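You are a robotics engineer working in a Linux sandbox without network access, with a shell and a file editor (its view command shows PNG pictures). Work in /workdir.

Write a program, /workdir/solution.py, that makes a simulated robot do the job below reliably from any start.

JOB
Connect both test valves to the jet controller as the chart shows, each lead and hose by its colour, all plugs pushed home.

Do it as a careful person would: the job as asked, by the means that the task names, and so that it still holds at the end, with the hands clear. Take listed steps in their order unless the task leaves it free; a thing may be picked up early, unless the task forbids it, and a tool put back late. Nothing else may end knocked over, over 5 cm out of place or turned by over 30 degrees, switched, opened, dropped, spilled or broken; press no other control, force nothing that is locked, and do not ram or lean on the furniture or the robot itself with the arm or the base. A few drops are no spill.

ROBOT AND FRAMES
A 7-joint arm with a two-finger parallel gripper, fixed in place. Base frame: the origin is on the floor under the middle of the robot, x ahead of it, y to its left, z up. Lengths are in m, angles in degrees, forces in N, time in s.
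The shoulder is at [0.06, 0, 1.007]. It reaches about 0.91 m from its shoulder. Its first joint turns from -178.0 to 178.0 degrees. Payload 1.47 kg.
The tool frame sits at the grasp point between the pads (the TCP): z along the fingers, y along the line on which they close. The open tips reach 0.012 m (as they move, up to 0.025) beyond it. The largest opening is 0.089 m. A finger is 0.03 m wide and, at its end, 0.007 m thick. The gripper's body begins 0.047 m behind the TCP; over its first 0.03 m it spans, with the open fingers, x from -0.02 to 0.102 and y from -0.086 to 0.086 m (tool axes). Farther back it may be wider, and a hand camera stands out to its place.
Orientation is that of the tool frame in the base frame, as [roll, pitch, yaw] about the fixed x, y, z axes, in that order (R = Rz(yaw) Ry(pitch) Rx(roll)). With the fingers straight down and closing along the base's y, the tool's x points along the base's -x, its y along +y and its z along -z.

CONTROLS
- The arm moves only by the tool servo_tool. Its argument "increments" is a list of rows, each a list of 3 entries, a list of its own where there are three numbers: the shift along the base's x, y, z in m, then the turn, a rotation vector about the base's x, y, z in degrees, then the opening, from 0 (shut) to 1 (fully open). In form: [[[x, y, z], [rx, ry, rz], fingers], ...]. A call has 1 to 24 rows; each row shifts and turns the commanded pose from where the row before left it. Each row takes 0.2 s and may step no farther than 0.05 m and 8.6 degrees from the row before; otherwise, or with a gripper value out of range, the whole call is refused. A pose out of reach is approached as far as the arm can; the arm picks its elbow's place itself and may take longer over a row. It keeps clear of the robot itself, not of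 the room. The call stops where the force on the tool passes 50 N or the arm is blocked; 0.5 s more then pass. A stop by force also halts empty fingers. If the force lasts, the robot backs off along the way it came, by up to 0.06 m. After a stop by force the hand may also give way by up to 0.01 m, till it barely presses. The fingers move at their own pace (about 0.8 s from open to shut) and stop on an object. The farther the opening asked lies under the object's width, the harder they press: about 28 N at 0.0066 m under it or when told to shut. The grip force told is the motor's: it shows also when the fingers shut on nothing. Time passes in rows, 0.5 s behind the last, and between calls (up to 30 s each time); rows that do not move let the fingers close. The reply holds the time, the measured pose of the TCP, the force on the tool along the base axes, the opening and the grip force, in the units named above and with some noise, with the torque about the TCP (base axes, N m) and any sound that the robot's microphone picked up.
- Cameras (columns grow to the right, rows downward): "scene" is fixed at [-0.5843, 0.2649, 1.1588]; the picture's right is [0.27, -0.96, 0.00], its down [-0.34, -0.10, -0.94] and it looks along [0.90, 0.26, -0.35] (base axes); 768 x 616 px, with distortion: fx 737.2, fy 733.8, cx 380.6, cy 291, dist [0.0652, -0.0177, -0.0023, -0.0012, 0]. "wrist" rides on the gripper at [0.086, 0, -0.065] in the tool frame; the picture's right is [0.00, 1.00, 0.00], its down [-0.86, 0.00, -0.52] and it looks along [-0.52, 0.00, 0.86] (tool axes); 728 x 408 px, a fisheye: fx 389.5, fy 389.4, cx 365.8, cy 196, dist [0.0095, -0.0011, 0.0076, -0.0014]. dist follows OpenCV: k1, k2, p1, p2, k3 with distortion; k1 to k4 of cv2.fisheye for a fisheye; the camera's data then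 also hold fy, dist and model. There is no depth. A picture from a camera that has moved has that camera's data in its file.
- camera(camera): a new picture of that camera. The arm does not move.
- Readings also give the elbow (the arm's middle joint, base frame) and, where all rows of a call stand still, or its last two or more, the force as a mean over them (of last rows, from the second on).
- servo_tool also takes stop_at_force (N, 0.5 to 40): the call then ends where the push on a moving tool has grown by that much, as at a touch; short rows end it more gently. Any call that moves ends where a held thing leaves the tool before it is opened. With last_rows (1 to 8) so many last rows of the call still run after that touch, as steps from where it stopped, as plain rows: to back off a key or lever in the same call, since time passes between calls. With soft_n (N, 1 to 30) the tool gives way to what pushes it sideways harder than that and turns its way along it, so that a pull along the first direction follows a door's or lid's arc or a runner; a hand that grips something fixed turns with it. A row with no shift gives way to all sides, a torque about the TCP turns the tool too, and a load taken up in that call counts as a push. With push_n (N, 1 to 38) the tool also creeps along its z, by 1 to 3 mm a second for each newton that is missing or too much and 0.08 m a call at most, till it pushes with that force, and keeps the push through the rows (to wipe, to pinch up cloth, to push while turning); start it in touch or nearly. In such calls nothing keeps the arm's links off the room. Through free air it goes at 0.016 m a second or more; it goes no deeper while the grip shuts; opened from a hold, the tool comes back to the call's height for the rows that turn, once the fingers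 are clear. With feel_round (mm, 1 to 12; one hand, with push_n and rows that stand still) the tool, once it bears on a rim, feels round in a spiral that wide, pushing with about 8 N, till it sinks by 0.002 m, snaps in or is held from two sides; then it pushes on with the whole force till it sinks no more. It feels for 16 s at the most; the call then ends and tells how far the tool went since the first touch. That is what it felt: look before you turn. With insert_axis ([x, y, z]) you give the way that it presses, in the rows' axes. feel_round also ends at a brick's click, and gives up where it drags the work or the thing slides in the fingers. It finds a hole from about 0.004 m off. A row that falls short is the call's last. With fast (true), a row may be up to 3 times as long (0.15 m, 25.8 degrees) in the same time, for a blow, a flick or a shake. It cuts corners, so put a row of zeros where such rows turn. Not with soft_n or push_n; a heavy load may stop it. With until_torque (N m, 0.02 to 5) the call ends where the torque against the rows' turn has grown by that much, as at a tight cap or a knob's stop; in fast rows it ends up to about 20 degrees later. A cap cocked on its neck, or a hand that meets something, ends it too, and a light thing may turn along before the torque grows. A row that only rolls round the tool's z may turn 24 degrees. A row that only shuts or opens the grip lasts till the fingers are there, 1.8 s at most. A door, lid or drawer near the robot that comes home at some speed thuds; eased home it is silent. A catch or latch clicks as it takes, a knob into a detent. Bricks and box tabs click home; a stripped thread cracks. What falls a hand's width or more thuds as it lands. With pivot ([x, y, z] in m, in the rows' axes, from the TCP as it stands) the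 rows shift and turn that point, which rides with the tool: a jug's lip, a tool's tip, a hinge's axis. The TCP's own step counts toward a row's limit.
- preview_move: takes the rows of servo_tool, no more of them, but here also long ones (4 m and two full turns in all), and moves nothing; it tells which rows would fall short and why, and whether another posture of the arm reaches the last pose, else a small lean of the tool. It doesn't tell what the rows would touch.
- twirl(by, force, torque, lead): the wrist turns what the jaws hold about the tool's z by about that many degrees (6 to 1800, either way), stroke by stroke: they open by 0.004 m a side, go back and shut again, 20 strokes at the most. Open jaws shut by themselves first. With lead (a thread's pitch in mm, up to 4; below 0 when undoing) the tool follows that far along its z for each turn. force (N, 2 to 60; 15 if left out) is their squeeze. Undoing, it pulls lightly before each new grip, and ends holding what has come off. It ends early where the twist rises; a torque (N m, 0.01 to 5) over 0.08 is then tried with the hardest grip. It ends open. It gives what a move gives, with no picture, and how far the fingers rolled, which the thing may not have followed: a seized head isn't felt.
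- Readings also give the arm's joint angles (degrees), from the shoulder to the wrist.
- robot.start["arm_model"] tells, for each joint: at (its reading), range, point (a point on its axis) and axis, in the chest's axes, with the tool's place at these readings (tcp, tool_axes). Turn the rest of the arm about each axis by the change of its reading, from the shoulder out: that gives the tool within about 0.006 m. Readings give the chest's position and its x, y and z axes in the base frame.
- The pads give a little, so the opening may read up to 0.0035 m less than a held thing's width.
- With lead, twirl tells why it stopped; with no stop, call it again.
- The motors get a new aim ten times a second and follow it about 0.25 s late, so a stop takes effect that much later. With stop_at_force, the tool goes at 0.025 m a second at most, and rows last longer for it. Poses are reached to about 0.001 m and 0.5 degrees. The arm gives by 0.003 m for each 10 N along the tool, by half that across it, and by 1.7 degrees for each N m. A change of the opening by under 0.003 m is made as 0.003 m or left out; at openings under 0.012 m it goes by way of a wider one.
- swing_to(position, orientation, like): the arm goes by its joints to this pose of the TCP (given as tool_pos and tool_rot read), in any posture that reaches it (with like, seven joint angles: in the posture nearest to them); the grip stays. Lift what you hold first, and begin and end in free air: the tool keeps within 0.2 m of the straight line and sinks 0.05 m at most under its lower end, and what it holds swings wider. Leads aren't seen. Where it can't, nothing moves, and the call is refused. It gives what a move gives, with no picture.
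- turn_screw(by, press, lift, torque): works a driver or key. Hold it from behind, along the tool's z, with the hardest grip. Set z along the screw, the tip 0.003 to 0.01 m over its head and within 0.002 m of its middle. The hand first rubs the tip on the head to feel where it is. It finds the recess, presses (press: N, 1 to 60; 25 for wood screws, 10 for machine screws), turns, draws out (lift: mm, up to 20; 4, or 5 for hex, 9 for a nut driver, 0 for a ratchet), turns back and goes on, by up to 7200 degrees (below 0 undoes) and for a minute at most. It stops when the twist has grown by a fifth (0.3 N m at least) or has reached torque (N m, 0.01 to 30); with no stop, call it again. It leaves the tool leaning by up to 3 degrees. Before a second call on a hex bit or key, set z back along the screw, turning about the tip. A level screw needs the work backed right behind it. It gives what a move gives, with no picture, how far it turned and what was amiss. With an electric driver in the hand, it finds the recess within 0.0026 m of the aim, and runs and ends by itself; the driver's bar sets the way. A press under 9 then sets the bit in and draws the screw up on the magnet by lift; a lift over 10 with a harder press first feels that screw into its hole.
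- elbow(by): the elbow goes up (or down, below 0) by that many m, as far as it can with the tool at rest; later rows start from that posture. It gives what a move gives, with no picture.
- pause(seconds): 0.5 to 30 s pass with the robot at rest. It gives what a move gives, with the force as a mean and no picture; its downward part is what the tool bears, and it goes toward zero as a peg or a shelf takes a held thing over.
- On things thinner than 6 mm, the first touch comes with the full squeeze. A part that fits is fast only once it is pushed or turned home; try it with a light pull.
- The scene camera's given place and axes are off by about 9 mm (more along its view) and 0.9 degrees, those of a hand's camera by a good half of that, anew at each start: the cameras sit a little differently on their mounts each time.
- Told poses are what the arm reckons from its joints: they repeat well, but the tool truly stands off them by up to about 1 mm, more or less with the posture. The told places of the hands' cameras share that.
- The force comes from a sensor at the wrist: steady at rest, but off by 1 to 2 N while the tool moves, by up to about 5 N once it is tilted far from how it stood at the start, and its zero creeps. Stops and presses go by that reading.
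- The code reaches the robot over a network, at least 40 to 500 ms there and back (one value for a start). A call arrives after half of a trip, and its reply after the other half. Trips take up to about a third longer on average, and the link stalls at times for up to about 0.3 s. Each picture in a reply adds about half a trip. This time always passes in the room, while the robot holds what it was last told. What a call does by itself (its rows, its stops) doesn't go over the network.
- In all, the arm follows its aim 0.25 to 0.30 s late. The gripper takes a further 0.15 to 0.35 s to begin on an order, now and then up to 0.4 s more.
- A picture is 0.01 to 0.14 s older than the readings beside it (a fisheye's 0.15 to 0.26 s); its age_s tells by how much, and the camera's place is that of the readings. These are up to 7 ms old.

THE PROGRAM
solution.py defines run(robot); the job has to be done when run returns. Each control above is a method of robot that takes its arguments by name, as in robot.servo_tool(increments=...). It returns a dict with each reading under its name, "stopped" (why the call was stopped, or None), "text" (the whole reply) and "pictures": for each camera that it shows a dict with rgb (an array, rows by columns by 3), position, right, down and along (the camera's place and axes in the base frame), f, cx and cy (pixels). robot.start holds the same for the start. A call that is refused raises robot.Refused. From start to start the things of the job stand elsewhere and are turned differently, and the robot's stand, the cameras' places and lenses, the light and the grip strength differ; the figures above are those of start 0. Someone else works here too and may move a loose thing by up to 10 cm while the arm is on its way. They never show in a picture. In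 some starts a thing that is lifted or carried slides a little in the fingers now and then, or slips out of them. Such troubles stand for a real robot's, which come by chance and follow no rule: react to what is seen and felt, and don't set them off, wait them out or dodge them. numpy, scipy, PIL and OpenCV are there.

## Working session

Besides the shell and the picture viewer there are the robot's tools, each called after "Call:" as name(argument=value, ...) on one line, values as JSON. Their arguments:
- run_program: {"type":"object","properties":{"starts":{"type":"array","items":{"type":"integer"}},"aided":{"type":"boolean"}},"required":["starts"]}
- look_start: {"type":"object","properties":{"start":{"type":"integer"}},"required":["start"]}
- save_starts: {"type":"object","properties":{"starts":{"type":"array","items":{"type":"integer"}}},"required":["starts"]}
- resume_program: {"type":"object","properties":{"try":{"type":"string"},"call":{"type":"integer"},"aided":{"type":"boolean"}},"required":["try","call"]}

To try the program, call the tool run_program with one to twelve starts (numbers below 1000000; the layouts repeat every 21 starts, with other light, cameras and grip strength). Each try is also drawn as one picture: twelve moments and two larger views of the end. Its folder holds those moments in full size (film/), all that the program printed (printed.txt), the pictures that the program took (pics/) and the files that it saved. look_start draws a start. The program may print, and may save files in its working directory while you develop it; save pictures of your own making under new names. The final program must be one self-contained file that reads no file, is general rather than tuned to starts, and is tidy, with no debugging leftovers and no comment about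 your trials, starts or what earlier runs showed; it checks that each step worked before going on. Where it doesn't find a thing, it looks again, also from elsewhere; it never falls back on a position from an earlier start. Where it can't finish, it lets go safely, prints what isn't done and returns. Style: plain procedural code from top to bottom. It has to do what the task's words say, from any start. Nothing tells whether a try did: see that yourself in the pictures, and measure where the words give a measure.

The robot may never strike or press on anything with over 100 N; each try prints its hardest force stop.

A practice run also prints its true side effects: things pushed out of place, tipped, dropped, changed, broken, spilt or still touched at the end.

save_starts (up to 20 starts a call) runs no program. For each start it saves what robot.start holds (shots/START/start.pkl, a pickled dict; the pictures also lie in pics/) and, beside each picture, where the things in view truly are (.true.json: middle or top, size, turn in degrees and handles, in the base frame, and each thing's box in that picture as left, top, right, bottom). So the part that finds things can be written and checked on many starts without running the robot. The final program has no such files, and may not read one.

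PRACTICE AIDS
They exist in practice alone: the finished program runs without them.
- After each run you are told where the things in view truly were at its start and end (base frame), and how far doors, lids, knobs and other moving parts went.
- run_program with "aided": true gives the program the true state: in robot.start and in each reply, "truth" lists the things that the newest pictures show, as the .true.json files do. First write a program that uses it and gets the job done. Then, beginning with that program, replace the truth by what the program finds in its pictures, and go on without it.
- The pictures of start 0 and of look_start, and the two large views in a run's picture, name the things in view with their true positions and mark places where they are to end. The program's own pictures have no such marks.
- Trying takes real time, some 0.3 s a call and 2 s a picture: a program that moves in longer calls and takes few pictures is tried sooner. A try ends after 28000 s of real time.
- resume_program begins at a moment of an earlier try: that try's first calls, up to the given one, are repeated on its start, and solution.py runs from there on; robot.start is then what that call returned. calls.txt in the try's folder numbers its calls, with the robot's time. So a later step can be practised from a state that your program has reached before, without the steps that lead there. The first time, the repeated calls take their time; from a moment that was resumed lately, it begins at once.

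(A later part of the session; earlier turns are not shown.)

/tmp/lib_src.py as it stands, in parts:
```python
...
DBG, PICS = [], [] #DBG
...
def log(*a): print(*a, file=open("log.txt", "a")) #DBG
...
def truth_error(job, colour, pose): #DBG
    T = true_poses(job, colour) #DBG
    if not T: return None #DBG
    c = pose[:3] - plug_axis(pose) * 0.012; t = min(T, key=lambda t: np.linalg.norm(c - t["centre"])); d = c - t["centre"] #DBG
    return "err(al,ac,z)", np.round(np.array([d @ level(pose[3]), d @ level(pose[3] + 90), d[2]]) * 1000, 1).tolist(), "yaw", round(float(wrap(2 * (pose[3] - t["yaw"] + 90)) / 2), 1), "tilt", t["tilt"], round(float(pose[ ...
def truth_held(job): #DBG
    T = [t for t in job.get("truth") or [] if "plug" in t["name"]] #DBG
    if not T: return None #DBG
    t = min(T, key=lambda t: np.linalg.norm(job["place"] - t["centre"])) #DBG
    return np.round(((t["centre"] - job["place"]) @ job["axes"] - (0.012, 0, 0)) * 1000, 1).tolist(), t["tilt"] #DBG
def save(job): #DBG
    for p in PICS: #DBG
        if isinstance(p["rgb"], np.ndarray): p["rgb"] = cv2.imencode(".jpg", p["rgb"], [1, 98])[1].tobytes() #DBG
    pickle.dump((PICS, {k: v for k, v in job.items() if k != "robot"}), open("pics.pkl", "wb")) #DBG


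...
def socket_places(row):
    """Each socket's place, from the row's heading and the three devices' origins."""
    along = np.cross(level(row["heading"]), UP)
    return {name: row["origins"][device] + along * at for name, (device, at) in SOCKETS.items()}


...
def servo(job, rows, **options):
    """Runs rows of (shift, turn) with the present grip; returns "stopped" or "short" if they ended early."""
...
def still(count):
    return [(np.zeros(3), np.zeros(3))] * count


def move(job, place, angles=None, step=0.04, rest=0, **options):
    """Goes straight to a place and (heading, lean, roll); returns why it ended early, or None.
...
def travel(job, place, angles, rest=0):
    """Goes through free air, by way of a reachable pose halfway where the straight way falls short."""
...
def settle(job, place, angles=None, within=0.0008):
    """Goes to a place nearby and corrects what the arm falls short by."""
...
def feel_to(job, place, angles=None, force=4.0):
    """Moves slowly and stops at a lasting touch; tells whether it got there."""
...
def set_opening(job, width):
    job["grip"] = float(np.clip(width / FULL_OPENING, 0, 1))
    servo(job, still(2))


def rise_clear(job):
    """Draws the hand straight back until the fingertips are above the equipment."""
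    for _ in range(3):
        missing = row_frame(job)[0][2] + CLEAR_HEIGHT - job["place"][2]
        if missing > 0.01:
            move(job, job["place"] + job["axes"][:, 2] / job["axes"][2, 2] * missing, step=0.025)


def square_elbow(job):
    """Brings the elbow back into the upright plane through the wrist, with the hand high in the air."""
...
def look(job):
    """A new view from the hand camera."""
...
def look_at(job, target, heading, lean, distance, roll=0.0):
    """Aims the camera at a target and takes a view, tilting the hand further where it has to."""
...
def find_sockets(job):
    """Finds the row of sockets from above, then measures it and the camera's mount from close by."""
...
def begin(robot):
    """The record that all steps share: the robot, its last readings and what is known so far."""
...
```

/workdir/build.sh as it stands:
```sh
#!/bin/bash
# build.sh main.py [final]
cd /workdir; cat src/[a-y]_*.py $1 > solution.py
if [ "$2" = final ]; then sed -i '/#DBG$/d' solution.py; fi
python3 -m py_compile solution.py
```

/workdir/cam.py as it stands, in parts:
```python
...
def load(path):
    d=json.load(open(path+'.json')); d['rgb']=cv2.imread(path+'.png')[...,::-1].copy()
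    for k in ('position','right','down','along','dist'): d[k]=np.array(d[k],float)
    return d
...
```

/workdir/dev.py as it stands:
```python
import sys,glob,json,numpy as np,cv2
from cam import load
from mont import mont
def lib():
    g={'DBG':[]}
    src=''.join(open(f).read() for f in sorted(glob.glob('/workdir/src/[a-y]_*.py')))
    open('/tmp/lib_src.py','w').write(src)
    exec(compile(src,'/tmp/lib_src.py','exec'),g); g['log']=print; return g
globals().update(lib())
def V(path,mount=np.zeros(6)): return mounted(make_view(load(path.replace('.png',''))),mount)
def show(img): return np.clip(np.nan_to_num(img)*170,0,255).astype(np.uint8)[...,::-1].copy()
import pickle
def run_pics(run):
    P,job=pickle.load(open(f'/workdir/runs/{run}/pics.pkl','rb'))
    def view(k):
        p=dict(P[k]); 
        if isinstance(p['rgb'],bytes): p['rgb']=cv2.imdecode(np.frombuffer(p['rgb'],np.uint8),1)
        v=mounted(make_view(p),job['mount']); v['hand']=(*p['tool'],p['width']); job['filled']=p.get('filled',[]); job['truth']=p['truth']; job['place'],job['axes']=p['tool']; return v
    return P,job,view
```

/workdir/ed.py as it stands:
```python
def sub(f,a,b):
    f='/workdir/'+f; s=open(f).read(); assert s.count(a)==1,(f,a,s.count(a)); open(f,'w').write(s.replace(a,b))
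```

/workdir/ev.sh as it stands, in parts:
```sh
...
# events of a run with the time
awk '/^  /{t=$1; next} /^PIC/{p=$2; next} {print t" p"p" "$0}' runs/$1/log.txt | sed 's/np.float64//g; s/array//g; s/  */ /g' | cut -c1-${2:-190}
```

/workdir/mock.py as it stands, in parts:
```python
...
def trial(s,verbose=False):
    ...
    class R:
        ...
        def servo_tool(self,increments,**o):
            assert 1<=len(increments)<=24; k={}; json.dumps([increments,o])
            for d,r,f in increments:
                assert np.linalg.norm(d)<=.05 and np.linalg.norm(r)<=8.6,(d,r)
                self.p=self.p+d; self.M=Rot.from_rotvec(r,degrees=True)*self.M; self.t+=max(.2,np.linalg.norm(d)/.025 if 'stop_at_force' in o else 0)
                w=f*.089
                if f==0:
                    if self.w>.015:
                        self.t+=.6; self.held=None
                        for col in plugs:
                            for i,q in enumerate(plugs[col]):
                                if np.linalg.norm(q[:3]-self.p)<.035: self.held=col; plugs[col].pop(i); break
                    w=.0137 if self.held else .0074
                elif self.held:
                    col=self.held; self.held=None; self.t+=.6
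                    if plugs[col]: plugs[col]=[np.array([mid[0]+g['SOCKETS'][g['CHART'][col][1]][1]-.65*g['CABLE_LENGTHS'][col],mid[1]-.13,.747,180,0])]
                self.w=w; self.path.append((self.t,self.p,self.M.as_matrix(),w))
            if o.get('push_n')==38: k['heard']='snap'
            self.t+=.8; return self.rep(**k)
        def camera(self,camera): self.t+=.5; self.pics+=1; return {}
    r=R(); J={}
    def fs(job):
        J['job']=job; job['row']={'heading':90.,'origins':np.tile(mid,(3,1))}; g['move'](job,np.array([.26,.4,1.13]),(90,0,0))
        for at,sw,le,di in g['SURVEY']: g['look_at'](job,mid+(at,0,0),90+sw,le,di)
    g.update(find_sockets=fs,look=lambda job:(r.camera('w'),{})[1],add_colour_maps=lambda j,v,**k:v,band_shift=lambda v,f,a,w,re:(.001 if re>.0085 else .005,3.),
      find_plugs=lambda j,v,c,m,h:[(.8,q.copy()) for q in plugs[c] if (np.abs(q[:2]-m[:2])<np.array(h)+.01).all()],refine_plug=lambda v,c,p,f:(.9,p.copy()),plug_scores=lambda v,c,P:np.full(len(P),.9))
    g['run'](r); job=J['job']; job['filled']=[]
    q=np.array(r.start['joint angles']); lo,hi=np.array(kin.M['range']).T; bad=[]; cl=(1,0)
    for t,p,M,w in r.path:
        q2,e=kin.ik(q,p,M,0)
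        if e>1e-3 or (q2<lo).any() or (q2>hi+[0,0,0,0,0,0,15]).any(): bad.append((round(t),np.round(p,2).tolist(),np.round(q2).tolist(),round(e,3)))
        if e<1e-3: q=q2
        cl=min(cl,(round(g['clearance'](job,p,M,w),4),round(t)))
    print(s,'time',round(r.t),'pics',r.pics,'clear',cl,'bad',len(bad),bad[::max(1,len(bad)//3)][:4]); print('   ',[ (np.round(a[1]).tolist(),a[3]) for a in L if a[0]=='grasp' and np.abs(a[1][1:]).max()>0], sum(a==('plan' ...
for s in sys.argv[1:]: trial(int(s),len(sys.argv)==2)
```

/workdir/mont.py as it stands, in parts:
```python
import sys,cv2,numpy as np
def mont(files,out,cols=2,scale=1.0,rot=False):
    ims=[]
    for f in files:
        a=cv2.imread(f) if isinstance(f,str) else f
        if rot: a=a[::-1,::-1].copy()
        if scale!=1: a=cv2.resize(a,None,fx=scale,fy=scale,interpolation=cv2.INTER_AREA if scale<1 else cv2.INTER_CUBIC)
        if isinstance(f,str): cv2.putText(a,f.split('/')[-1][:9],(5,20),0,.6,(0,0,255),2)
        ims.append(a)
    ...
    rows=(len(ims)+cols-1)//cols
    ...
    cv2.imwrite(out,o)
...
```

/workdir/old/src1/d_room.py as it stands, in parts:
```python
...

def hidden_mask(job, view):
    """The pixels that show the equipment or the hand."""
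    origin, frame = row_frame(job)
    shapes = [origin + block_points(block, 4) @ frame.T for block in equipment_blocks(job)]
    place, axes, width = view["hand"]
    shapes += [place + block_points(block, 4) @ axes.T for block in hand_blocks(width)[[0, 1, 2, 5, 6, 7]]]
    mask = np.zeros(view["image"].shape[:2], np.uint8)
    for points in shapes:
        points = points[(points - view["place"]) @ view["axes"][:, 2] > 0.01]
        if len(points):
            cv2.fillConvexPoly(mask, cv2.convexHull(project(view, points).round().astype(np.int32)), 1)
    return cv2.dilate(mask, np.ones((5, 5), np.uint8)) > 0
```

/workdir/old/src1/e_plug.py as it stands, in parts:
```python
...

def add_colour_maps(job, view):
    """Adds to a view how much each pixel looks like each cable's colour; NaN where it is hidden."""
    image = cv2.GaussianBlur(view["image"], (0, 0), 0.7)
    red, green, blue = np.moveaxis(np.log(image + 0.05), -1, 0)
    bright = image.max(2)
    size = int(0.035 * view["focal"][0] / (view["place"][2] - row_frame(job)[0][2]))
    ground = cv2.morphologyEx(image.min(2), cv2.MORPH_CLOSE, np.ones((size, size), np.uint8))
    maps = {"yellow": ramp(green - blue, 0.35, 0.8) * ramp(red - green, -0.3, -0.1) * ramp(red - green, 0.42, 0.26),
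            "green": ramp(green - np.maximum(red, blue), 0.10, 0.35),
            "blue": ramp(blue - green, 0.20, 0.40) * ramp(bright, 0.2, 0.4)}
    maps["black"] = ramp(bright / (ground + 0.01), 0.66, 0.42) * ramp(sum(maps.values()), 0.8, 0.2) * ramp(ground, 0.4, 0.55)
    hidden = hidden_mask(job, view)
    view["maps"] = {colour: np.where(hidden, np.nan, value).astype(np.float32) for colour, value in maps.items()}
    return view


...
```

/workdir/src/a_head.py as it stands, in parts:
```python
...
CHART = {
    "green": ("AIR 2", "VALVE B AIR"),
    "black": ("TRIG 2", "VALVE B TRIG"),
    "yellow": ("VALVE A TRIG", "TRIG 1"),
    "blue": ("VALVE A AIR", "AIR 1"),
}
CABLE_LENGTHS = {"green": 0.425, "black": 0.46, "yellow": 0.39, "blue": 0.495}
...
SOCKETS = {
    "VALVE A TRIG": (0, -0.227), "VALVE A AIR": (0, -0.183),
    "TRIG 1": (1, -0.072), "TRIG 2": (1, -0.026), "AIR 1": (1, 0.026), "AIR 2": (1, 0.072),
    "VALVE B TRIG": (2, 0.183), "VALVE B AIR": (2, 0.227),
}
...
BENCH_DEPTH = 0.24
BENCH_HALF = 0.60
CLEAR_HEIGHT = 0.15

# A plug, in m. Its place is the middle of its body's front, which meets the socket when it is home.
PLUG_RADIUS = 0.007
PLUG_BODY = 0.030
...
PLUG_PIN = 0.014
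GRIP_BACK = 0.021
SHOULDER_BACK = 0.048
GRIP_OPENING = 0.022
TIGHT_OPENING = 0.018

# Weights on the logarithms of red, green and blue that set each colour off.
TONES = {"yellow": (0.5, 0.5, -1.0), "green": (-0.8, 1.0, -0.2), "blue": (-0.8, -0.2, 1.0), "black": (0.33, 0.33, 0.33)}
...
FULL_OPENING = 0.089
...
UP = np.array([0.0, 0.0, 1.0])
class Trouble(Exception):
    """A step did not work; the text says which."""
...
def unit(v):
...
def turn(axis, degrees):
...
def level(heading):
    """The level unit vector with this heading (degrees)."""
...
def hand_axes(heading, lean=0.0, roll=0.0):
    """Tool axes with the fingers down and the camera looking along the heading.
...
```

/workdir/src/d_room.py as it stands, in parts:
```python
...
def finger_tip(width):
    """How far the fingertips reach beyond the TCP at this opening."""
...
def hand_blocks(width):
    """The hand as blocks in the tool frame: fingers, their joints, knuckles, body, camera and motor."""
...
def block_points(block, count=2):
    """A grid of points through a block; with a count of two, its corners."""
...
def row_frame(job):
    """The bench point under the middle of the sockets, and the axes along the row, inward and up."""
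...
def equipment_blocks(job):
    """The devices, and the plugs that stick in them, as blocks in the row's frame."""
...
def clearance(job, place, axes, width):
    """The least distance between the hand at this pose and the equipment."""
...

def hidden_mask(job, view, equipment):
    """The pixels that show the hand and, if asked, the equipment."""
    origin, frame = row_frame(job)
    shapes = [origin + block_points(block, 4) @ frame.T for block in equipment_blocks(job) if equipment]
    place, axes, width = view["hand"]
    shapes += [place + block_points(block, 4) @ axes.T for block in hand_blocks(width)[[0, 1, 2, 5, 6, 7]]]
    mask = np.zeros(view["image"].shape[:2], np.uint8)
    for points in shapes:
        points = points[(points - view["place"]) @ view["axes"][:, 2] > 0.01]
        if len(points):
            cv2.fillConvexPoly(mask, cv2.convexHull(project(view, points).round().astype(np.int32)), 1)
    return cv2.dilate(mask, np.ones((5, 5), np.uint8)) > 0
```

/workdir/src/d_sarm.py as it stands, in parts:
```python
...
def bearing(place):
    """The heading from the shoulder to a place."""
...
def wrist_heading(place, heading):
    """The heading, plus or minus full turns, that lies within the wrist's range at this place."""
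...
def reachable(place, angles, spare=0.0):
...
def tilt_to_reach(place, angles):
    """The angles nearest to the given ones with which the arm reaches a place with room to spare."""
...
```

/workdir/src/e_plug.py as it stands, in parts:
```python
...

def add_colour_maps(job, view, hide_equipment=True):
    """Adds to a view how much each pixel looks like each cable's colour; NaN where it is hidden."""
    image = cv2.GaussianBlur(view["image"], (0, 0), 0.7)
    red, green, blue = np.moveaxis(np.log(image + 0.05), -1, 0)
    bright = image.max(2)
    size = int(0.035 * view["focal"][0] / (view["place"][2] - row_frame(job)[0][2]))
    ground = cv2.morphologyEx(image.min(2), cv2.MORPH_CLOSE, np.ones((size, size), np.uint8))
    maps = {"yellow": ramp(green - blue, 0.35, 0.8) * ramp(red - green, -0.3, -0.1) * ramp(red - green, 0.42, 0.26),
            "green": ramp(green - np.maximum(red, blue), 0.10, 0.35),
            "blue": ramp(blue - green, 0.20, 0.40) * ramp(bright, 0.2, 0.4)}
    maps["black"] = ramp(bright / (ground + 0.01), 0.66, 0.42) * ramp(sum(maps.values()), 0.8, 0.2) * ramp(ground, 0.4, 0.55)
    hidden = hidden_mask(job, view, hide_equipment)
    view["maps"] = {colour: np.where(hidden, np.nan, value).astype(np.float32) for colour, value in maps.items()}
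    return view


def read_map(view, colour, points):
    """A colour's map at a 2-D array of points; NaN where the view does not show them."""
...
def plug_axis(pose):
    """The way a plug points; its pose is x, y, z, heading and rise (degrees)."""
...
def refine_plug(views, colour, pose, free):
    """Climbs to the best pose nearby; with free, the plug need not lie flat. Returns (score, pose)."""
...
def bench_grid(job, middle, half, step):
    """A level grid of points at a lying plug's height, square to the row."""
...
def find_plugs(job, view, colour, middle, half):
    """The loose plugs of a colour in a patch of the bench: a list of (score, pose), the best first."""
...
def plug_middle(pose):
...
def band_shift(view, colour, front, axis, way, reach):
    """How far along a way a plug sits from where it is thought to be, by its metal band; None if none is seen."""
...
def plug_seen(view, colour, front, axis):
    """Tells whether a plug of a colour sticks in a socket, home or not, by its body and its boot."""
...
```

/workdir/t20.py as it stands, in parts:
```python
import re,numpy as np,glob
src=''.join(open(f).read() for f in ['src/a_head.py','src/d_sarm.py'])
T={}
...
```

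View /workdir/v/a.png

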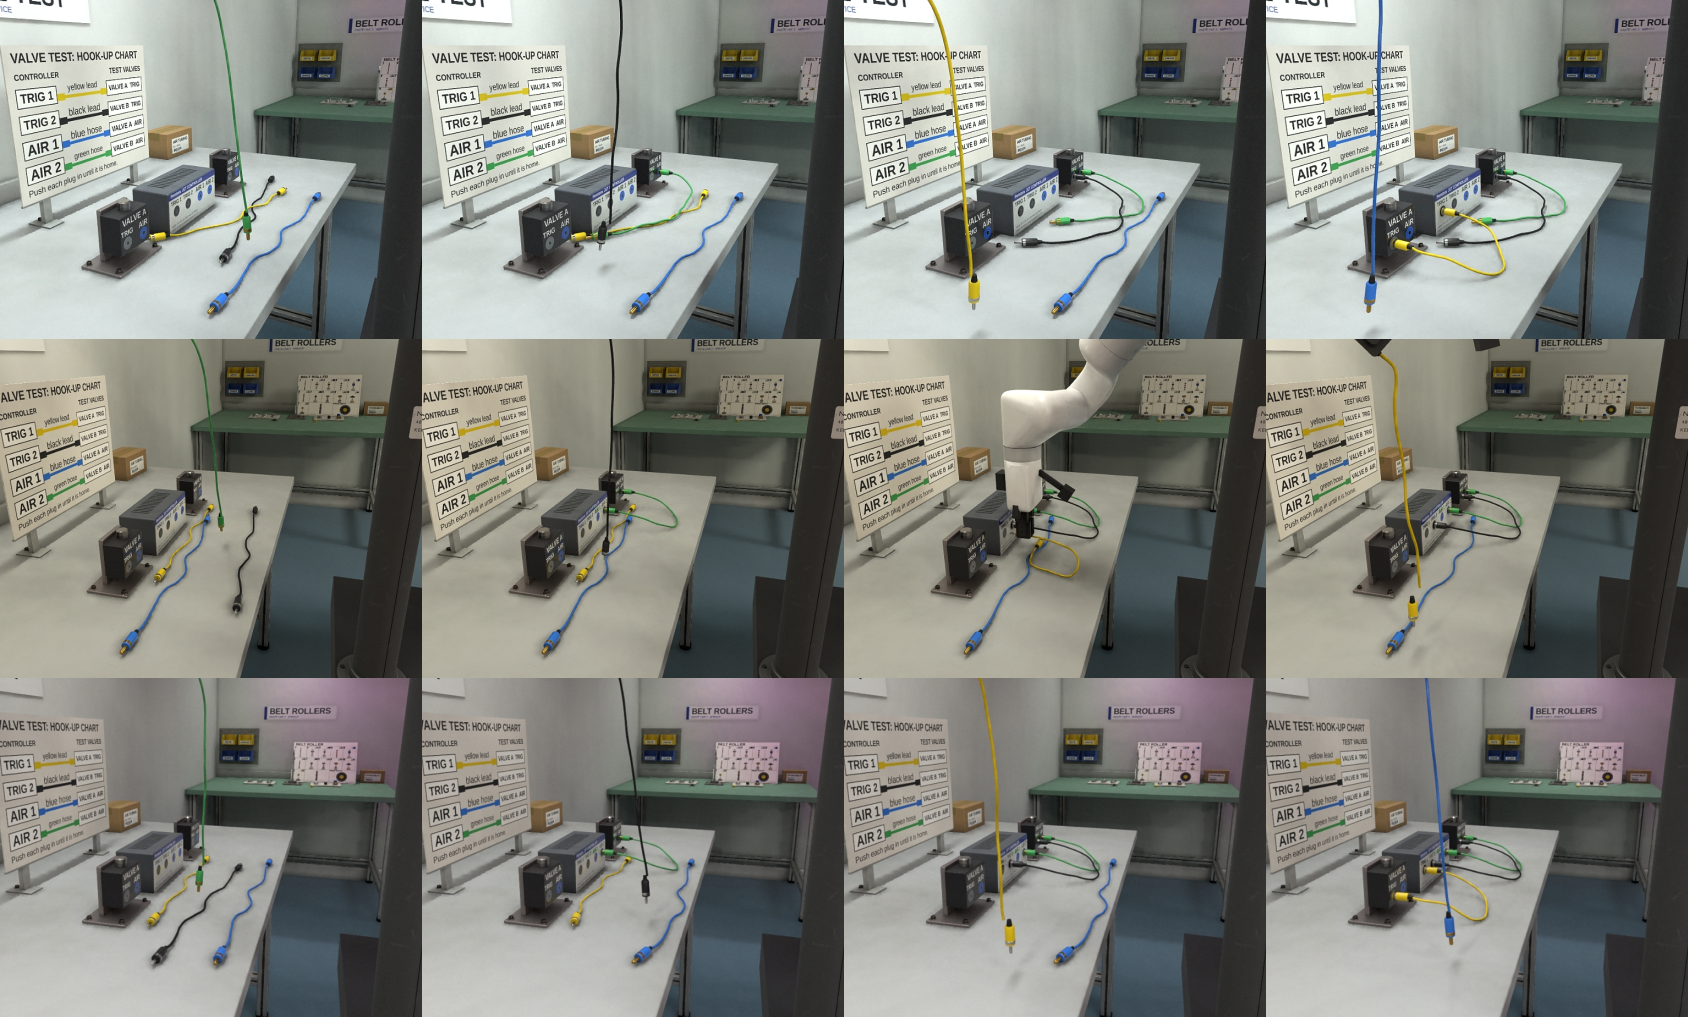

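```bash
cd /workdir && cat > t21.py <<'EOF'
from dev import *
import pickle
ROWS={0:(.25,.585),1:(.25,.585),2:(.25,.635),3:(.25,.585),4:(.25,.535),5:(.3,.535),6:(.35,.585),7:(.15,.635),8:(.2,.535),9:(.15,.635),10:(.35,.535)}
for s in range(20):
    T=json.load(open(f'shots/{s}/pics/000_scene.true.json'))['things']; P=np.array([t['centre'] for t in T if 'plug' in t['name']])
    o=[(t['name'],t['centre']) for t in T if not any(k in t['name'] for k in ('plug','lead','hose'))]
    c=json.load(open(f'shots/{s}/pics/000_scene.json'))
    print(s,ROWS.get(s),np.round(P.mean(0)[:2],2),np.round(P.min(0)[:2],2),np.round(P.max(0)[:2],2),len(P),o)
EOF
python3 t21.py; grep -h -i "row\|adjust" runs/002_start20/printed.txt | head -3
```

```text
0 (0.25, 0.585) [0.24 0.49] [-0.12  0.38] [0.54 0.55] 8 []
1 (0.25, 0.585) [0.27 0.48] [-0.05  0.39] [0.61 0.54] 8 []
2 (0.25, 0.635) [0.27 0.52] [-0.06  0.46] [0.56 0.57] 8 []
3 (0.25, 0.585) [0.27 0.48] [-0.02  0.38] [0.57 0.6 ] 8 []
4 (0.25, 0.535) [0.26 0.43] [-0.05  0.34] [0.55 0.49] 8 []
5 (0.3, 0.535) [0.35 0.42] [0.06 0.32] [0.66 0.49] 8 []
6 (0.35, 0.585) [0.29 0.47] [0.   0.38] [0.56 0.54] 8 []
7 (0.15, 0.635) [0.19 0.52] [-0.13  0.44] [0.5 0.6] 8 []
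8 (0.2, 0.535) [0.22 0.39] [-0.11  0.29] [0.51 0.49] 8 []
9 (0.15, 0.635) [0.13 0.52] [-0.16  0.44] [0.37 0.59] 8 []
10 (0.35, 0.535) [0.36 0.43] [0.01 0.33] [0.69 0.5 ] 8 []
11 None [0.23 0.43] [-0.09  0.34] [0.51 0.49] 8 []
12 None [0.09 0.41] [-0.18  0.34] [0.36 0.49] 8 []
13 None [0.25 0.47] [-0.02  0.39] [0.5  0.54] 8 []
14 None [0.32 0.42] [0.01 0.34] [0.64 0.53] 8 []
15 None [0.13 0.43] [-0.15  0.32] [0.4  0.51] 8 []
16 None [0.32 0.46] [-0.    0.41] [0.65 0.53] 8 []
17 None [0.22 0.47] [-0.04  0.37] [0.52 0.54] 8 []
18 None [0.21 0.52] [-0.12  0.44] [0.54 0.59] 8 []
19 None [0.28 0.48] [-0.04  0.4 ] [0.6  0.55] 8 []grep: runs/002_start20/printed.txt: No such file or directory
```

```bash
cd /workdir && cat >> src/e_plug.py <<'EOF'


def crowding(view, colours, points):
    """The part of each row of points that cables cover or the view does not show."""
    return np.minimum(sum(np.nan_to_num(read_map(view, colour, points), nan=1.0) for colour in colours), 1).mean(1)


def find_cable(job, view, colour, middle, half):
    """Where a cable runs straight in a patch of the bench: its points, their headings and the crowding beside them."""
    grid = bench_grid(job, middle, half, 0.002) - 0.003 * UP
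    points = grid[read_map(view, colour, grid) > 0.6][:20000]
    if not len(points):
        return points, np.zeros(0), np.zeros(0)
    ways, steps = np.arange(0, 180, 6), np.linspace(-0.015, 0.015, 7)
    lines = np.array([np.nan_to_num(read_map(view, colour, points[:, None] + np.outer(steps, level(way)))).mean(1)
                      for way in ways])
    votes = np.maximum(lines - lines.max(0) + 0.1, 0).T @ np.exp(2j * np.radians(ways))
    headings = np.degrees(np.angle(votes)) / 2
    along = np.column_stack([np.cos(np.radians(headings)), np.sin(np.radians(headings)), 0 * headings])
    beside = [points + along * step + np.cross(UP, along) * side
              for step in steps for side in (-0.014, -0.010, -0.006, 0.006, 0.010, 0.014)]
    straight = lines.max(0) > 0.7
    return points[straight], headings[straight], crowding(view, CHART, np.stack(beside, 1))[straight]
EOF
cat > src/n_pick.py <<'EOF'


# ---------------------------------------------------------------- picking up a plug

def overview(job, at=0.0):
    """A view of the bench from high above a place along the row."""
    origin, frame = row_frame(job)
    rise_clear(job)
    place = origin + frame @ (at, -0.19, 0.36) if at == 0 else origin + frame @ (at, -0.10, 0.29)
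    job["grip"] = 1.0
    job["tag"] = "over" #DBG
    travel(job, place, tilt_to_reach(place, (max(job["row"]["heading"], bearing(place) + 12), -6, 0)), rest=2)
    view = add_colour_maps(job, look(job))
    if at == 0:
        job["overview"] = view
    square_elbow(job)
    return view


def on_bench(job, pose):
    origin, frame = row_frame(job)
    along, inward, _ = (plug_middle(pose) - origin) @ frame
    return abs(along) < BENCH_HALF and inward > -BENCH_DEPTH - 0.02


def close_view(job, target, heading, roll=0.0):
    job["tag"] = "close" #DBG
    return add_colour_maps(job, look_at(job, target, wrist_heading(target, heading), -12, 0.21, roll))


def measure_plug(job, colour, pose):
    """Measures a lying plug from close by, in two views; returns its pose, or None."""
    views = []
    for roll in (-14, 14):
        views.append(close_view(job, plug_middle(pose), pose[3], roll))
        found = find_plugs(job, views[-1], colour, plug_middle(pose), (0.04, 0.04))
        if found:
            pose = found[0][1]
        elif roll > 0:
            return None
    score, pose = refine_plug(views, colour, pose, True)
    log("measured", colour, round(score, 2), np.round(pose, 4).tolist(), truth_error(job, colour, pose)) #DBG
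    # Neither end of the body can lie under the bench top.
    middle, lying = plug_middle(pose), row_frame(job)[0][2] + PLUG_RADIUS
    steepest = np.degrees(np.arcsin(np.clip((middle[2] - lying - 0.001) / (PLUG_BODY / 2), 0, 1)))
    pose[4] = np.clip(pose[4], -steepest, steepest)
    middle[2] = middle[2] if steepest > 0 else lying
    pose[:3] = middle + plug_axis(pose) * PLUG_BODY / 2
    return pose if score > 0.55 else None


def plan_grasp(job, pose):
    """The hand's place, angles and opening for gripping at a pose on the bench, or None where there is no room."""
    floor = row_frame(job)[0][2]
    heading = wrist_heading(pose[:3], pose[3])
    tilts = sorted(itertools.product((0, 6, 12, 18, 24, -6), range(-18, 19, 3)),
                   key=lambda tilt: abs(tilt[0]) + 1.5 * abs(tilt[1]))
    for room, (lean, roll) in itertools.product((0.004, 0.001), tilts):
        angles = np.array([heading, lean + np.clip(pose[4], -15, 15), roll])
        axes = hand_axes(*angles)
        opening = GRIP_OPENING if abs(roll) < 10 else TIGHT_OPENING
        point = pose[:3] + plug_axis(pose) * 0.0002 * abs(lean)
        tips = np.concatenate([block_points(block) for block in hand_blocks(opening)[[0, 5]]])
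        to_floor = ((point + tips @ axes.T)[:, 2].min() - floor) / -axes[2, 2]
        place = point + axes[:, 2] * min(to_floor, 0.008 - finger_tip(opening))
        if (to_floor + finger_tip(opening) > 0.002
                and all(reachable(place - axes[:, 2] * up, angles) for up in (0, HOVER))
                and all(clearance(job, place - axes[:, 2] * up, axes, opening) > room
                        for up in (0, 0.01, 0.02, 0.035, 0.05))):
            return place, angles, opening
    return None


def reach_down(job, place, angles, opening):
    """Brings the open fingers down to a place on the bench, or as far as they get without pressing."""
    axes = hand_axes(*angles)
    down = axes[:, 2]
    job["grip"] = opening / FULL_OPENING
    travel(job, place - down * HOVER, angles)
    near = place - down * 0.018
    roomy = all(clearance(job, near - down * up, axes, opening) > 0.008 for up in (0, 0.02, 0.04, 0.06))
    if roomy or feel_to(job, near):
        settle(job, near, angles, 0.0015 if opening > TIGHT_OPENING else 0.0007)
        move(job, place + down * 0.002, step=0.004, stop_at_force=3.0)


def shut(job):
    """Shuts the fingers and waits till they are at rest."""
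    set_opening(job, 0.0)
    for _ in range(3):
        if job["reply"]["gripper_force"] > 12:
            break
        servo(job, still(2))


def pick_up(job, pose):
    """Takes a lying plug; returns where it sits in the hand (x, z, rise), or None."""
    grip = np.concatenate([pose[:3] - plug_axis(pose) * GRIP_BACK, pose[3:]])
    plan = plan_grasp(job, grip)
    log("plan", plan) #DBG
    if plan is None:
        return None
    reach_down(job, *plan)
    for _ in range(2):
        down = job["axes"][:, 2]
        depth = finger_tip(2 * PLUG_RADIUS) - (grip[:3] - job["place"]) @ down
        log("grasp", np.round(plan[1]), "depth", round(depth * 1000, 1)) #DBG
        if depth < 0.0005:
            break
        shut(job)
        if abs(job["width"] - 2 * PLUG_RADIUS) < 0.0013:
            job["least_width"] = 2 * PLUG_RADIUS - 0.0015
            front = (pose[:3] - job["place"]) @ job["axes"]
            return np.array([front[0], front[2], np.degrees(np.arcsin(-plug_axis(pose) @ down))])
        # A cable beside the plug stays out of the grip where the fingertips pass over it.
        too_wide = job["width"] > 2 * PLUG_RADIUS
        set_opening(job, plan[2] + 0.003)
        if not too_wide or depth < 0.003:
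            break
        settle(job, job["place"] - down * (depth - 0.002))
    rise_clear(job)
    return None


def take_plug(job, colour):
    """Finds a loose plug of a colour and takes it.

    Returns where it sits in the hand, or None, and the plugs that were found but could not be taken.
    """
    origin, frame = row_frame(job)
    tried, stuck = [], []
    for at in (0.0, -0.27, 0.25):
        found = find_plugs(job, overview(job, at), colour, origin - 0.06 * frame[:, 1], (BENCH_HALF, 0.21))
        log("FOUND", colour, [(round(float(s), 2), np.round((p[:3] - origin) @ frame, 3).tolist(), round(p[3])) for s, p in found[:4]]) #DBG
        found = [(score, pose) for score, pose in found if score > 0.45 and on_bench(job, pose)][:3]
        # Sure finds come first, and of those the plug that needs the least turn.
        found.sort(key=lambda one: wrist_heading(one[1][:3], one[1][3]) + 3000 * max(0.62 - one[0], 0))
        for score, rough in found:
            if any(np.linalg.norm(plug_middle(rough) - other) < 0.015 for other in tried) or (stuck and score < 0.6):
                continue
            tried.append(plug_middle(rough))
            try:
                pose = measure_plug(job, colour, rough)
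                held = None if pose is None else pick_up(job, pose)
            except Trouble as trouble:
                print(f"A {colour} plug was not taken: {trouble}")
                log("TROUBLE", trouble) #DBG
                pose, held = rough, None
                rise_clear(job)
            if held is not None:
                log("held", np.round(held, 4)) #DBG
                return held, stuck
            if pose is not None:
                stuck.append(pose)
        if stuck:
            break
    return None, stuck
EOF
cat > src/o_carry.py <<'EOF'


# ---------------------------------------------------------------- carrying a plug

def held_front(held):
    return np.array([held[0], 0.0, held[1]])


def socket_pose(job, name, held):
    """The hand's place and angles with the held plug home in a socket."""
    socket, inward = socket_places(job["row"])[name], level(job["row"]["heading"])
    for roll in sorted(range(-39, 40, 3), key=abs):
        angles = np.array([job["row"]["heading"], -held[2], roll])
        axes = hand_axes(*angles)
        place = socket - axes @ held_front(held)
        if reachable(place, angles) and reachable(place - inward * 0.03 - axes[:, 2] * 0.09, angles):
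            return place, angles
    raise Trouble(f"{name} is out of reach")


def approach_pose(job, name, held):
    """The hand's place and angles above the spot from which a socket is approached."""
    home, angles = socket_pose(job, name, held)
    return home - level(job["row"]["heading"]) * (PLUG_PIN + 0.03) - hand_axes(*angles)[:, 2] * 0.075, angles


def check_grip(job):
    if job["width"] < job["least_width"]:
        raise Trouble("it slipped out of the fingers")


def tow(job, place, angles=None, stage=0.08):
    """Carries what the hand holds in short stages, slowly where its cable pulls; tells whether it got there."""
    start, first = job["place"], np.array(job["angles"], float)
    last = first if angles is None else np.array(angles, float)
    count = int(np.ceil(max(np.linalg.norm(place - start) / stage, np.abs(last - first).max() / 45, 1)))
    for index in range(1, count + 1):
        goal, turned = start + (place - start) * index / count, first + (last - first) * index / count
        if index < count and not reachable(goal, turned):
            turned = tilt_to_reach(goal, turned)
        pull = np.linalg.norm(job["force"])
        ended = move(job, goal, turned) if pull < 2.5 else None if feel_to(job, goal, turned, 6.0) else "stopped"
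        check_grip(job)
        if ended == "stopped" or np.linalg.norm(job["force"]) > max(12.0, pull):
            log("SNAG", np.round(job["force"], 1)) #DBG
            return False
    if ended:
        move(job, place, last)
    return np.linalg.norm(job["place"] - place) < 0.02


def lift(job):
    """Lifts what the hand holds above the equipment."""
    missing = row_frame(job)[0][2] + CLEAR_HEIGHT - job["place"][2]
    if not tow(job, job["place"] + job["axes"][:, 2] / job["axes"][2, 2] * missing):
        raise Trouble("the cable is caught")


def barest_spot(job, colour, along):
    """Where on the bench, at a place along the row, a plug is best laid: on bare top, and in easy reach."""
    origin, frame = row_frame(job)
    others = [other for other in CHART if other != colour]

    def cost(spot):
        patch = bench_grid(job, spot, (0.035, 0.022), 0.002).reshape(1, -1, 3)
        in_reach = all(reachable(spot + up * UP - 0.02 * frame[:, 1], (job["row"]["heading"] + 90, 0, 0))
                       for up in (0.025, HOVER))
        return crowding(job["overview"], others, patch)[0] + abs((spot - origin) @ frame[:, 1] + 0.125) + 2 * (not in_reach)

    nearest = -0.04 if abs(along) > 0.31 else -0.09
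    return min((origin + frame @ (along, inward, 0) for inward in np.arange(-0.17, nearest + 1e-6, 0.01)), key=cost)


def draw_out(job, colour):
    """Pulls the held cable lengthwise from under the cables that are plugged in; tells whether it came."""
    origin, frame = row_frame(job)
    along, inward, _ = (job["place"] - origin) @ frame
    side = 1.0 if level(job["angles"][0]) @ frame[:, 0] > 0 else -1.0
    loops_end = max(side * SOCKETS[name][1] for name in job["filled"])
    for far in np.arange(min(loops_end + CABLE_LENGTHS[colour], 0.5), side * along + 0.03, -0.02):
        place = origin + frame @ (side * far, np.clip(inward, -0.19, -0.08), CLEAR_HEIGHT)
        for lean in (0, 10, 20):
            angles = (wrist_heading(place, job["row"]["heading"] - side * 90), lean, 0)
            if reachable(place, angles, 0.02):
                return tow(job, place, angles)
    return True


def lay_on_top(job, colour, name, held):
    """Lifts the held cable till it hangs free, and lays it down over the others, toward a socket."""
    length = CABLE_LENGTHS[colour]
    for nearer, swing in itertools.product(np.arange(0, 0.2, 0.03), range(0, 91, 15)):
        spot = barest_spot(job, colour, SOCKETS[name][1] - length + 0.075 + nearer)
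        angles = np.array([job["row"]["heading"] + swing, 45, 0])
        top = spot + level(angles[0]) * 0.045 + (length + 0.05) * UP
        if reachable(top, angles, 0.02):
            break
    else:
        raise Trouble("there is no room to lift the cable")
    log("LAY", np.round((spot - row_frame(job)[0]) @ row_frame(job)[1], 3), angles) #DBG
    if not tow(job, top, angles, stage=0.07):
        raise Trouble("the cable is caught")
    # The hanging plug stops swinging where it slowly meets the bench.
    move(job, top - 0.065 * UP, step=0.0028)
    check_grip(job)
    job["robot"].camera(camera="scene") #DBG
    if not tow(job, *approach_pose(job, name, held), stage=0.15):
        raise Trouble("the cable is caught")


def carry(job, name, held):
    """Takes the held plug to the front of a socket, turning it so that its cable swings round in front."""
    origin, frame = row_frame(job)
    above, angles = approach_pose(job, name, held)
    stops = []
    if job["angles"][0] > angles[0] + 210:
        goal = (above - origin) @ frame[:, 0]
        beside = np.clip((job["place"] - origin) @ frame[:, 0], goal + 0.03, goal + 0.15)
        for along, inward, swing in ((beside, -0.20, 180), (goal, -0.17, 70)):
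            place = origin + frame @ (along, inward, CLEAR_HEIGHT)
            stops.append((place, tilt_to_reach(place, (angles[0] + swing, 0, 0))))
    if stops or np.linalg.norm(above - job["place"]) > 0.01:
        stops.append((above, angles))
    stops.append((socket_pose(job, name, held)[0] - frame[:, 1] * (PLUG_PIN + 0.012), angles))
    if not all(tow(job, place, angles) for place, angles in stops):
        raise Trouble("the cable is caught")


def put_down(job):
    """Lays whatever the hand holds on the bench in front of the equipment, and lets go."""
    if job["grip"] == 0 and job["width"] > 0.002:
        origin, frame = row_frame(job)
        along, inward, height = (job["place"] - origin) @ frame
        spot = origin + frame @ (along, np.clip(inward, -0.18, -0.10), min(height, CLEAR_HEIGHT))
        if height < 0.10:
            feel_to(job, spot, force=8.0)
        else:
            move(job, spot)
        low = job["place"] * (1, 1, 0) + (origin[2] + 0.026) * UP
        feel_to(job, low, (job["angles"][0], np.clip(job["angles"][1], -10, 20), job["angles"][2]), force=3.0)
    set_opening(job, GRIP_OPENING)
    rise_clear(job)


# ---------------------------------------------------------------- freeing a plug that can't be taken where it lies

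def plan_pinch(job, view, colour, middle, half, end, near):
    """The best pose and grasp for pinching a cable near a point, facing the cable's end, or None."""
    points, headings, crowded = find_cable(job, view, colour, middle, half)
    tried = []
    for index in np.argsort(np.linalg.norm(points - near, axis=1) + 0.3 * crowded):
        point, heading = points[index], headings[index]
        if np.linalg.norm(point - end) > 0.06 and all(np.linalg.norm(point - other) > 0.008 for other in tried):
            tried.append(point)
            pose = np.array([*point, heading if level(heading) @ (end - point) > 0 else heading + 180, 0.0])
            plan = plan_grasp(job, pose)
            if plan is not None:
                return pose, plan
            if len(tried) == 25:
                break
    return None


def free_plug(job, colour, stuck):
    """Pinches a cable behind a plug that is hemmed in or hidden, and lays that end on the open bench."""
    origin, frame = row_frame(job)
    plugged = [name for name in CHART[colour] if name in job["filled"]]
    view = overview(job)
    patch = origin - (BENCH_DEPTH / 2 + 0.002) * frame[:, 1], (BENCH_HALF - 0.05, BENCH_DEPTH / 2 - 0.008)
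    if stuck:
        end = stuck[0][:3]
    else:
        points = find_cable(job, view, colour, *patch)[0]
        if not len(points):
            raise Trouble("the cable was not found")
        anchor = socket_places(job["row"])[(plugged or CHART[colour])[-1]]
        end = points[np.argmax(np.linalg.norm(points - anchor, axis=1))]
        end = end + unit(end - anchor) * 0.05
    choice = plan_pinch(job, view, colour, *patch, end, end)
    if choice is not None:
        point = choice[0][:3]
        choice = plan_pinch(job, close_view(job, point, choice[0][3]), colour, point, (0.03, 0.03), end, point)
    log("PINCH", colour, choice) #DBG
    if choice is None:
        raise Trouble("there is no room to take the cable")
    pose, plan = choice
    reach_down(job, *plan)
    shut(job)
    job["least_width"] = 0.002
    check_grip(job)
    lift(job)
    # A cable with one end plugged in is led along the row; any other keeps its direction.
    along, heading = np.clip((end - origin) @ frame[:, 0], -0.3, 0.3), pose[3]
    if plugged:
        along, heading = max(SOCKETS[plugged[0]][1] - CABLE_LENGTHS[colour] + 0.11, -0.35), job["row"]["heading"] + 90
    spot = barest_spot(job, colour, along) - level(heading) * min(np.linalg.norm(end - pose[:3]), 0.15)
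    for ahead, height in ((0.06, CLEAR_HEIGHT), (0.0, 0.05)):
        place = spot + level(heading) * ahead + height * UP
        angles = tilt_to_reach(place, (wrist_heading(place, heading), 0, 0))
        if clearance(job, place, hand_axes(*angles), GRIP_OPENING) < 0.01 or not tow(job, place, angles):
            break
    put_down(job)
EOF
cat > src/p_plugin.py <<'EOF'


# ---------------------------------------------------------------- plugging in

def check_hold(job, colour, held):
    """Where the plug sits in the hand now, by a look at its metal band."""
    job["tag"] = "hand" #DBG
    across_sight = np.array([0.6, 0.8, 0.0])
    axis = job["axes"] @ (-np.cos(np.radians(held[2])), 0, -np.sin(np.radians(held[2])))
    shift = band_shift(look(job), colour, job["place"] + job["axes"] @ held_front(held), axis,
                       job["axes"] @ held_front(across_sight), 0.009)
    log("in hand", shift and round(shift * 1000 - 1, 1), np.round(held * (1000, 1000, 1), 1), truth_held(job)) #DBG
    if shift is None or abs(shift - BAND_OFFSET) < 0.002:
        return held
    if abs(shift - BAND_OFFSET) > 0.005:
        raise Trouble("the plug slid in the fingers")
    return held + across_sight * (shift - BAND_OFFSET)


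def pin_depth(job, name, held):
    """How deep the held plug's pin is in a socket, by the hand's pose."""
    front = job["place"] + job["axes"] @ held_front(held)
    return PLUG_PIN + (front - socket_places(job["row"])[name]) @ level(job["row"]["heading"])


def press(job, force, rows, **options):
    """Pushes toward the sockets with a force."""
    servo(job, still(rows), push_n=force, insert_axis=list(map(float, level(job["row"]["heading"]))), **options)


def enter(job, name, held):
    """Feels the pin into the socket, deep enough for the plug to stay; returns how deep it is."""
    inward = level(job["row"]["heading"])
    home, angles = socket_pose(job, name, held)
    for off in (0.0, 0.004, -0.004):
        settle(job, home - inward * (PLUG_PIN + 0.004) + off * UP, angles)
        move(job, home - inward * 0.005 + off * UP, step=0.004, stop_at_force=6.0)
        log("touch", round(pin_depth(job, name, held) * 1000, 1)) #DBG
        if pin_depth(job, name, held) < 0.0025:
            press(job, 9.0, 3, feel_round=6.0)
            log("felt", round(pin_depth(job, name, held) * 1000, 1)) #DBG
        for force in (13.0, 19.0):
            if 0.002 < pin_depth(job, name, held) < 0.0075:
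                press(job, force, 5, soft_n=2.0)
                log("pressed", round(pin_depth(job, name, held) * 1000, 1)) #DBG
        check_grip(job)
        if pin_depth(job, name, held) > 0.006:
            return pin_depth(job, name, held)
        move(job, job["place"] - inward * (pin_depth(job, name, held) + 0.008), angles, step=0.01)
    raise Trouble(f"the plug did not go into {name}")


def push_home(job, name, gap):
    """Shuts the fingers behind the body of a plug that stands out by a gap, and pushes it home."""
    inward = level(job["row"]["heading"])
    home, angles = socket_pose(job, name, (-SHOULDER_BACK, 0.0, 0.0))
    for _ in range(3):
        settle(job, home - inward * gap, angles, 0.0015)
        shut(job)
        if job["width"] < 0.011:
            break
        set_opening(job, GRIP_OPENING)
        gap += 0.004
    if 0.003 < job["width"] < 0.011:
        for _ in range(2):
            if "snap" not in job["sounds"]:
                press(job, 38.0, 8, soft_n=2.0)
        for _ in range(4):
            if "snap" not in job["sounds"] and -job["force"] @ inward < 43:
                servo(job, [(inward * 0.002, np.zeros(3))] + still(1))
        beyond = (job["place"] - home) @ inward
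        log("HOME", name, job["sounds"], round(beyond * 1000, 1), np.round(job["force"])) #DBG
        if "snap" in job["sounds"] or (0.003 < beyond < 0.007 and -job["force"] @ inward > 35):
            job["pushed"].add(name)
        servo(job, [(-inward * 0.003, np.zeros(3))] * 4, soft_n=2.0)
    set_opening(job, GRIP_OPENING)


def plug_in(job, colour, name, held):
    """Takes the held plug from the bench to a socket and pushes it home."""
    lift(job)
    if not any(end in job["filled"] for end in CHART[colour]):
        if job["filled"] and not draw_out(job, colour):
            raise Trouble("the cable is caught")
        lay_on_top(job, colour, name, held)
    carry(job, name, held)
    held = check_hold(job, colour, held)
    job["sounds"] = ""
    job["filled"].append(name)
    depth = enter(job, name, held)
    set_opening(job, GRIP_OPENING)
    if "snap" in job["sounds"]:
        job["pushed"].add(name)
    else:
        push_home(job, name, max(PLUG_PIN - depth, 0.0))
    rise_clear(job)


def connect(job, colour):
    """Tries once to plug in a loose end of a cable, or to bring that end where it can be taken."""
    left, right = CHART[colour]
    name = left if right in job["filled"] else right
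    log("CONNECT", colour, name) #DBG
    try:
        held, stuck = take_plug(job, colour)
        if held is None:
            free_plug(job, colour, stuck)
        else:
            plug_in(job, colour, name, held)
    except Trouble as trouble:
        print(f"{colour} to {name}: {trouble}")
        log("TROUBLE", trouble); job["robot"].camera(camera="scene") #DBG
        put_down(job)
    if name in job["filled"] and name not in job["pushed"]:
        inspect(job, [name])


# ---------------------------------------------------------------- checking the result

def plug_gap(job, view, name):
    """How far the plug in a socket stands out from home; None where no plug of its colour is seen there."""
    colour = next(colour for colour, names in CHART.items() if name in names)
    socket, inward = socket_places(job["row"])[name], level(job["row"]["heading"])
    seen = plug_seen(view, colour, socket, inward)
    shift = band_shift(view, colour, socket - inward * 0.005, inward, inward, 0.008)
    log("gap", name, seen, shift and round(5 - shift * 1000, 1)) #DBG
    if not seen:
        return None
    return 0.0 if shift is None else 0.005 - shift


def push_again(job, name, gap):
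    """Comes down behind a plug that stands out of its socket and pushes it home."""
    home, angles = socket_pose(job, name, (-SHOULDER_BACK - gap, 0.0, 0.0))
    rise_clear(job)
    job["grip"], job["sounds"] = GRIP_OPENING / FULL_OPENING, ""
    travel(job, home - hand_axes(*angles)[:, 2] * HOVER, angles)
    if feel_to(job, home):
        push_home(job, name, gap)
    rise_clear(job)


def inspect(job, names):
    """Looks at neighbouring sockets, pushes home the plugs that stand out, and notes which are empty."""
    heading = job["row"]["heading"]
    target = np.mean([socket_places(job["row"])[name] for name in names], axis=0) - level(heading) * 0.015
    doubtful, seen = [name for name in names if name in job["filled"]], set()
    job["tag"] = "inspect" #DBG
    for swing, lean in ((0, 0), (25, -10), (10, 15)):
        if not doubtful:
            break
        rise_clear(job)
        job["grip"] = 1.0
        view = look_at(job, target, max(heading, bearing(target) + 10) + swing, lean, 0.21)
        for name, gap in [(name, plug_gap(job, view, name)) for name in doubtful]:
            if gap is None:
                continue
            seen.add(name)
            if gap > 0.0023 or name not in job["pushed"]:
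                job["pushed"].discard(name)
                push_again(job, name, max(gap, 0.003))
            if name in job["pushed"]:
                doubtful.remove(name)
    for name in doubtful:
        job["pushed"].discard(name)
        if name not in seen:
            job["filled"].remove(name)
EOF
cat > main.py <<'EOF'


# ---------------------------------------------------------------- the job

def run(robot):
    job = begin(robot)
    row = sorted(SOCKETS, key=lambda name: -SOCKETS[name][1])
    try:
        job["tag"] = "survey" #DBG
        find_sockets(job)
        for _ in range(3):
            for colour, names in CHART.items():
                for _ in range(6):
                    if not all(name in job["filled"] for name in names):
                        connect(job, colour)
            for pair in zip(row[::2], row[1::2]):
                inspect(job, pair)
            if len(job["pushed"]) == len(SOCKETS):
                break
            if job["reply"]["t"] > 800: break #DBG
        overview(job)
    except (Trouble, robot.Refused) as trouble:
        print(f"Giving up: {trouble}")
        if "row" in job:
            put_down(job)
    finally: #DBG
        save(job) #DBG
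    missing = [name for name in SOCKETS if name not in job["pushed"]]
    print("Not done: no plug is home in " + ", ".join(missing) if missing else "All eight plugs are home.")
EOF
python3 - <<'EOF'
from ed import sub
sub('src/a_head.py','CLEAR_HEIGHT = 0.15\n','CLEAR_HEIGHT = 0.15\nHOVER = 0.115\n')
sub('src/a_head.py','TIGHT_OPENING = 0.018\n','TIGHT_OPENING = 0.018\nBAND_OFFSET = 0.001\n')
sub('src/e_plug.py','def add_colour_maps(job, view, hide_equipment=True):','def add_colour_maps(job, view):')
sub('src/e_plug.py','hidden_mask(job, view, hide_equipment)','hidden_mask(job, view)')
sub('src/d_room.py','def hidden_mask(job, view, equipment):\n    """The pixels that show the hand and, if asked, the equipment."""','def hidden_mask(job, view):\n    """The pixels that show the hand or the equipment."""')
sub('src/d_room.py','for block in equipment_blocks(job) if equipment]','for block in equipment_blocks(job)]')
sub('mock.py',"band_shift=lambda v,f,a,w,re:(.001 if re>.0085 else .005,3.),","band_shift=lambda v,c,f,a,w,re:.001 if re>.0085 else .005,plug_seen=lambda *a:True,crowding=lambda *a:[0.],square_elbow=lambda j:0,")
sub('mock.py',"-.65*g['CABLE_LENGTHS'][col],mid[1]-.13,.747,180,0])]","-g['CABLE_LENGTHS'][col]+.07,mid[1]+[a[1][1] for a in L if a[0]=='LAY'][-1],.747,180,0])]")
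sub('mock.py',"10:(.35,.535)}","10:(.35,.535),11:(.25,.535),12:(.15,.535),13:(.25,.585),14:(.3,.535),15:(.15,.535),16:(.3,.585),17:(.2,.585),18:(.2,.635),19:(.3,.585)}")
s=open('mock.py').read()
a=s.index("    q=np.array(r.start"); b=s.index("    print(s,'time'")
s=s[:a]+'''    bad=[]; cl=(1,0)
    for t,p,M,w,ang in r.path:
        if not g['reachable'](p,ang,-.012): bad.append((round(t),np.round(p,2).tolist(),np.round(ang).tolist()))
        cl=min(cl,(round(g['clearance'](job,p,M,w),4),round(t)))
'''+s[b:]
s=s.replace("self.path.append((self.t,self.p,self.M.as_matrix(),w))","self.path.append((self.t,self.p,self.M.as_matrix(),w,self.ang()))").replace("        def camera(","""        def ang(self):
            A=self.M.as_matrix(); best=None
            # M = Rz(h) Rx(-roll) Ry(-lean) A0
            h,ro,le=Rot.from_matrix(A@g['hand_axes'](0,0,0).T).as_euler('ZXY',degrees=True); self.h=getattr(self,'h',J['h0'])+g['wrap'](h-getattr(self,'h',J['h0'])); return np.array([self.h,-le,-ro])
        def camera(""").replace("J['job']=job;","J['job']=job; J['h0']=job['angles'][0];")
open('mock.py','w').write(s)
EOF
./build.sh main.py && time python3 mock.py 0 3 6 7 8 10 12 15 18 2>&1 | sed 's/np.float64//g' | cut -c1-330
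```

```text
Traceback (most recent call last):
  File "/workdir/mock.py", line 55, in <module>
    for s in sys.argv[1:]: trial(int(s),len(sys.argv)==2)
                           ~~~~~^^^^^^^^^^^^^^^^^^^^^^^^^
  File "/workdir/mock.py", line 49, in trial
    g['run'](r); job=J['job']; job['filled']=[]
    ~~~~~~~~^^^
  File "solution.py", line 1296, in run
    connect(job, colour)
    ~~~~~~~^^^^^^^^^^^^^
  File "solution.py", line 1221, in connect
    free_plug(job, colour, stuck)
    ~~~~~~~~~^^^^^^^^^^^^^^^^^^^^
  File "solution.py", line 1091, in free_plug
    choice = plan_pinch(job, view, colour, *patch, end, end)
  File "solution.py", line 1061, in plan_pinch
    points, headings, crowded = find_cable(job, view, colour, middle, half)
                                ~~~~~~~~~~^^^^^^^^^^^^^^^^^^^^^^^^^^^^^^^^^
  File "solution.py", line 571, in find_cable
    points = grid[read_map(view, colour, grid) > 0.6][:20000]
                  ~~~~~~~~^^^^^^^^^^^^^^^^^^^^
  File "solution.py", line 440, in read_map
    uv = project(view, points).astype(np.float32)
         ~~~~~~~^^^^^^^^^^^^^^
  File "solution.py", line 161, in project
    q = (np.asarray(points) - view["place"]) @ view["axes"]
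                              ~~~~^^^^^^^^^
KeyError: 'place'
real	0m1.997s
user	0m1.825s
sys	0m0.221s
```

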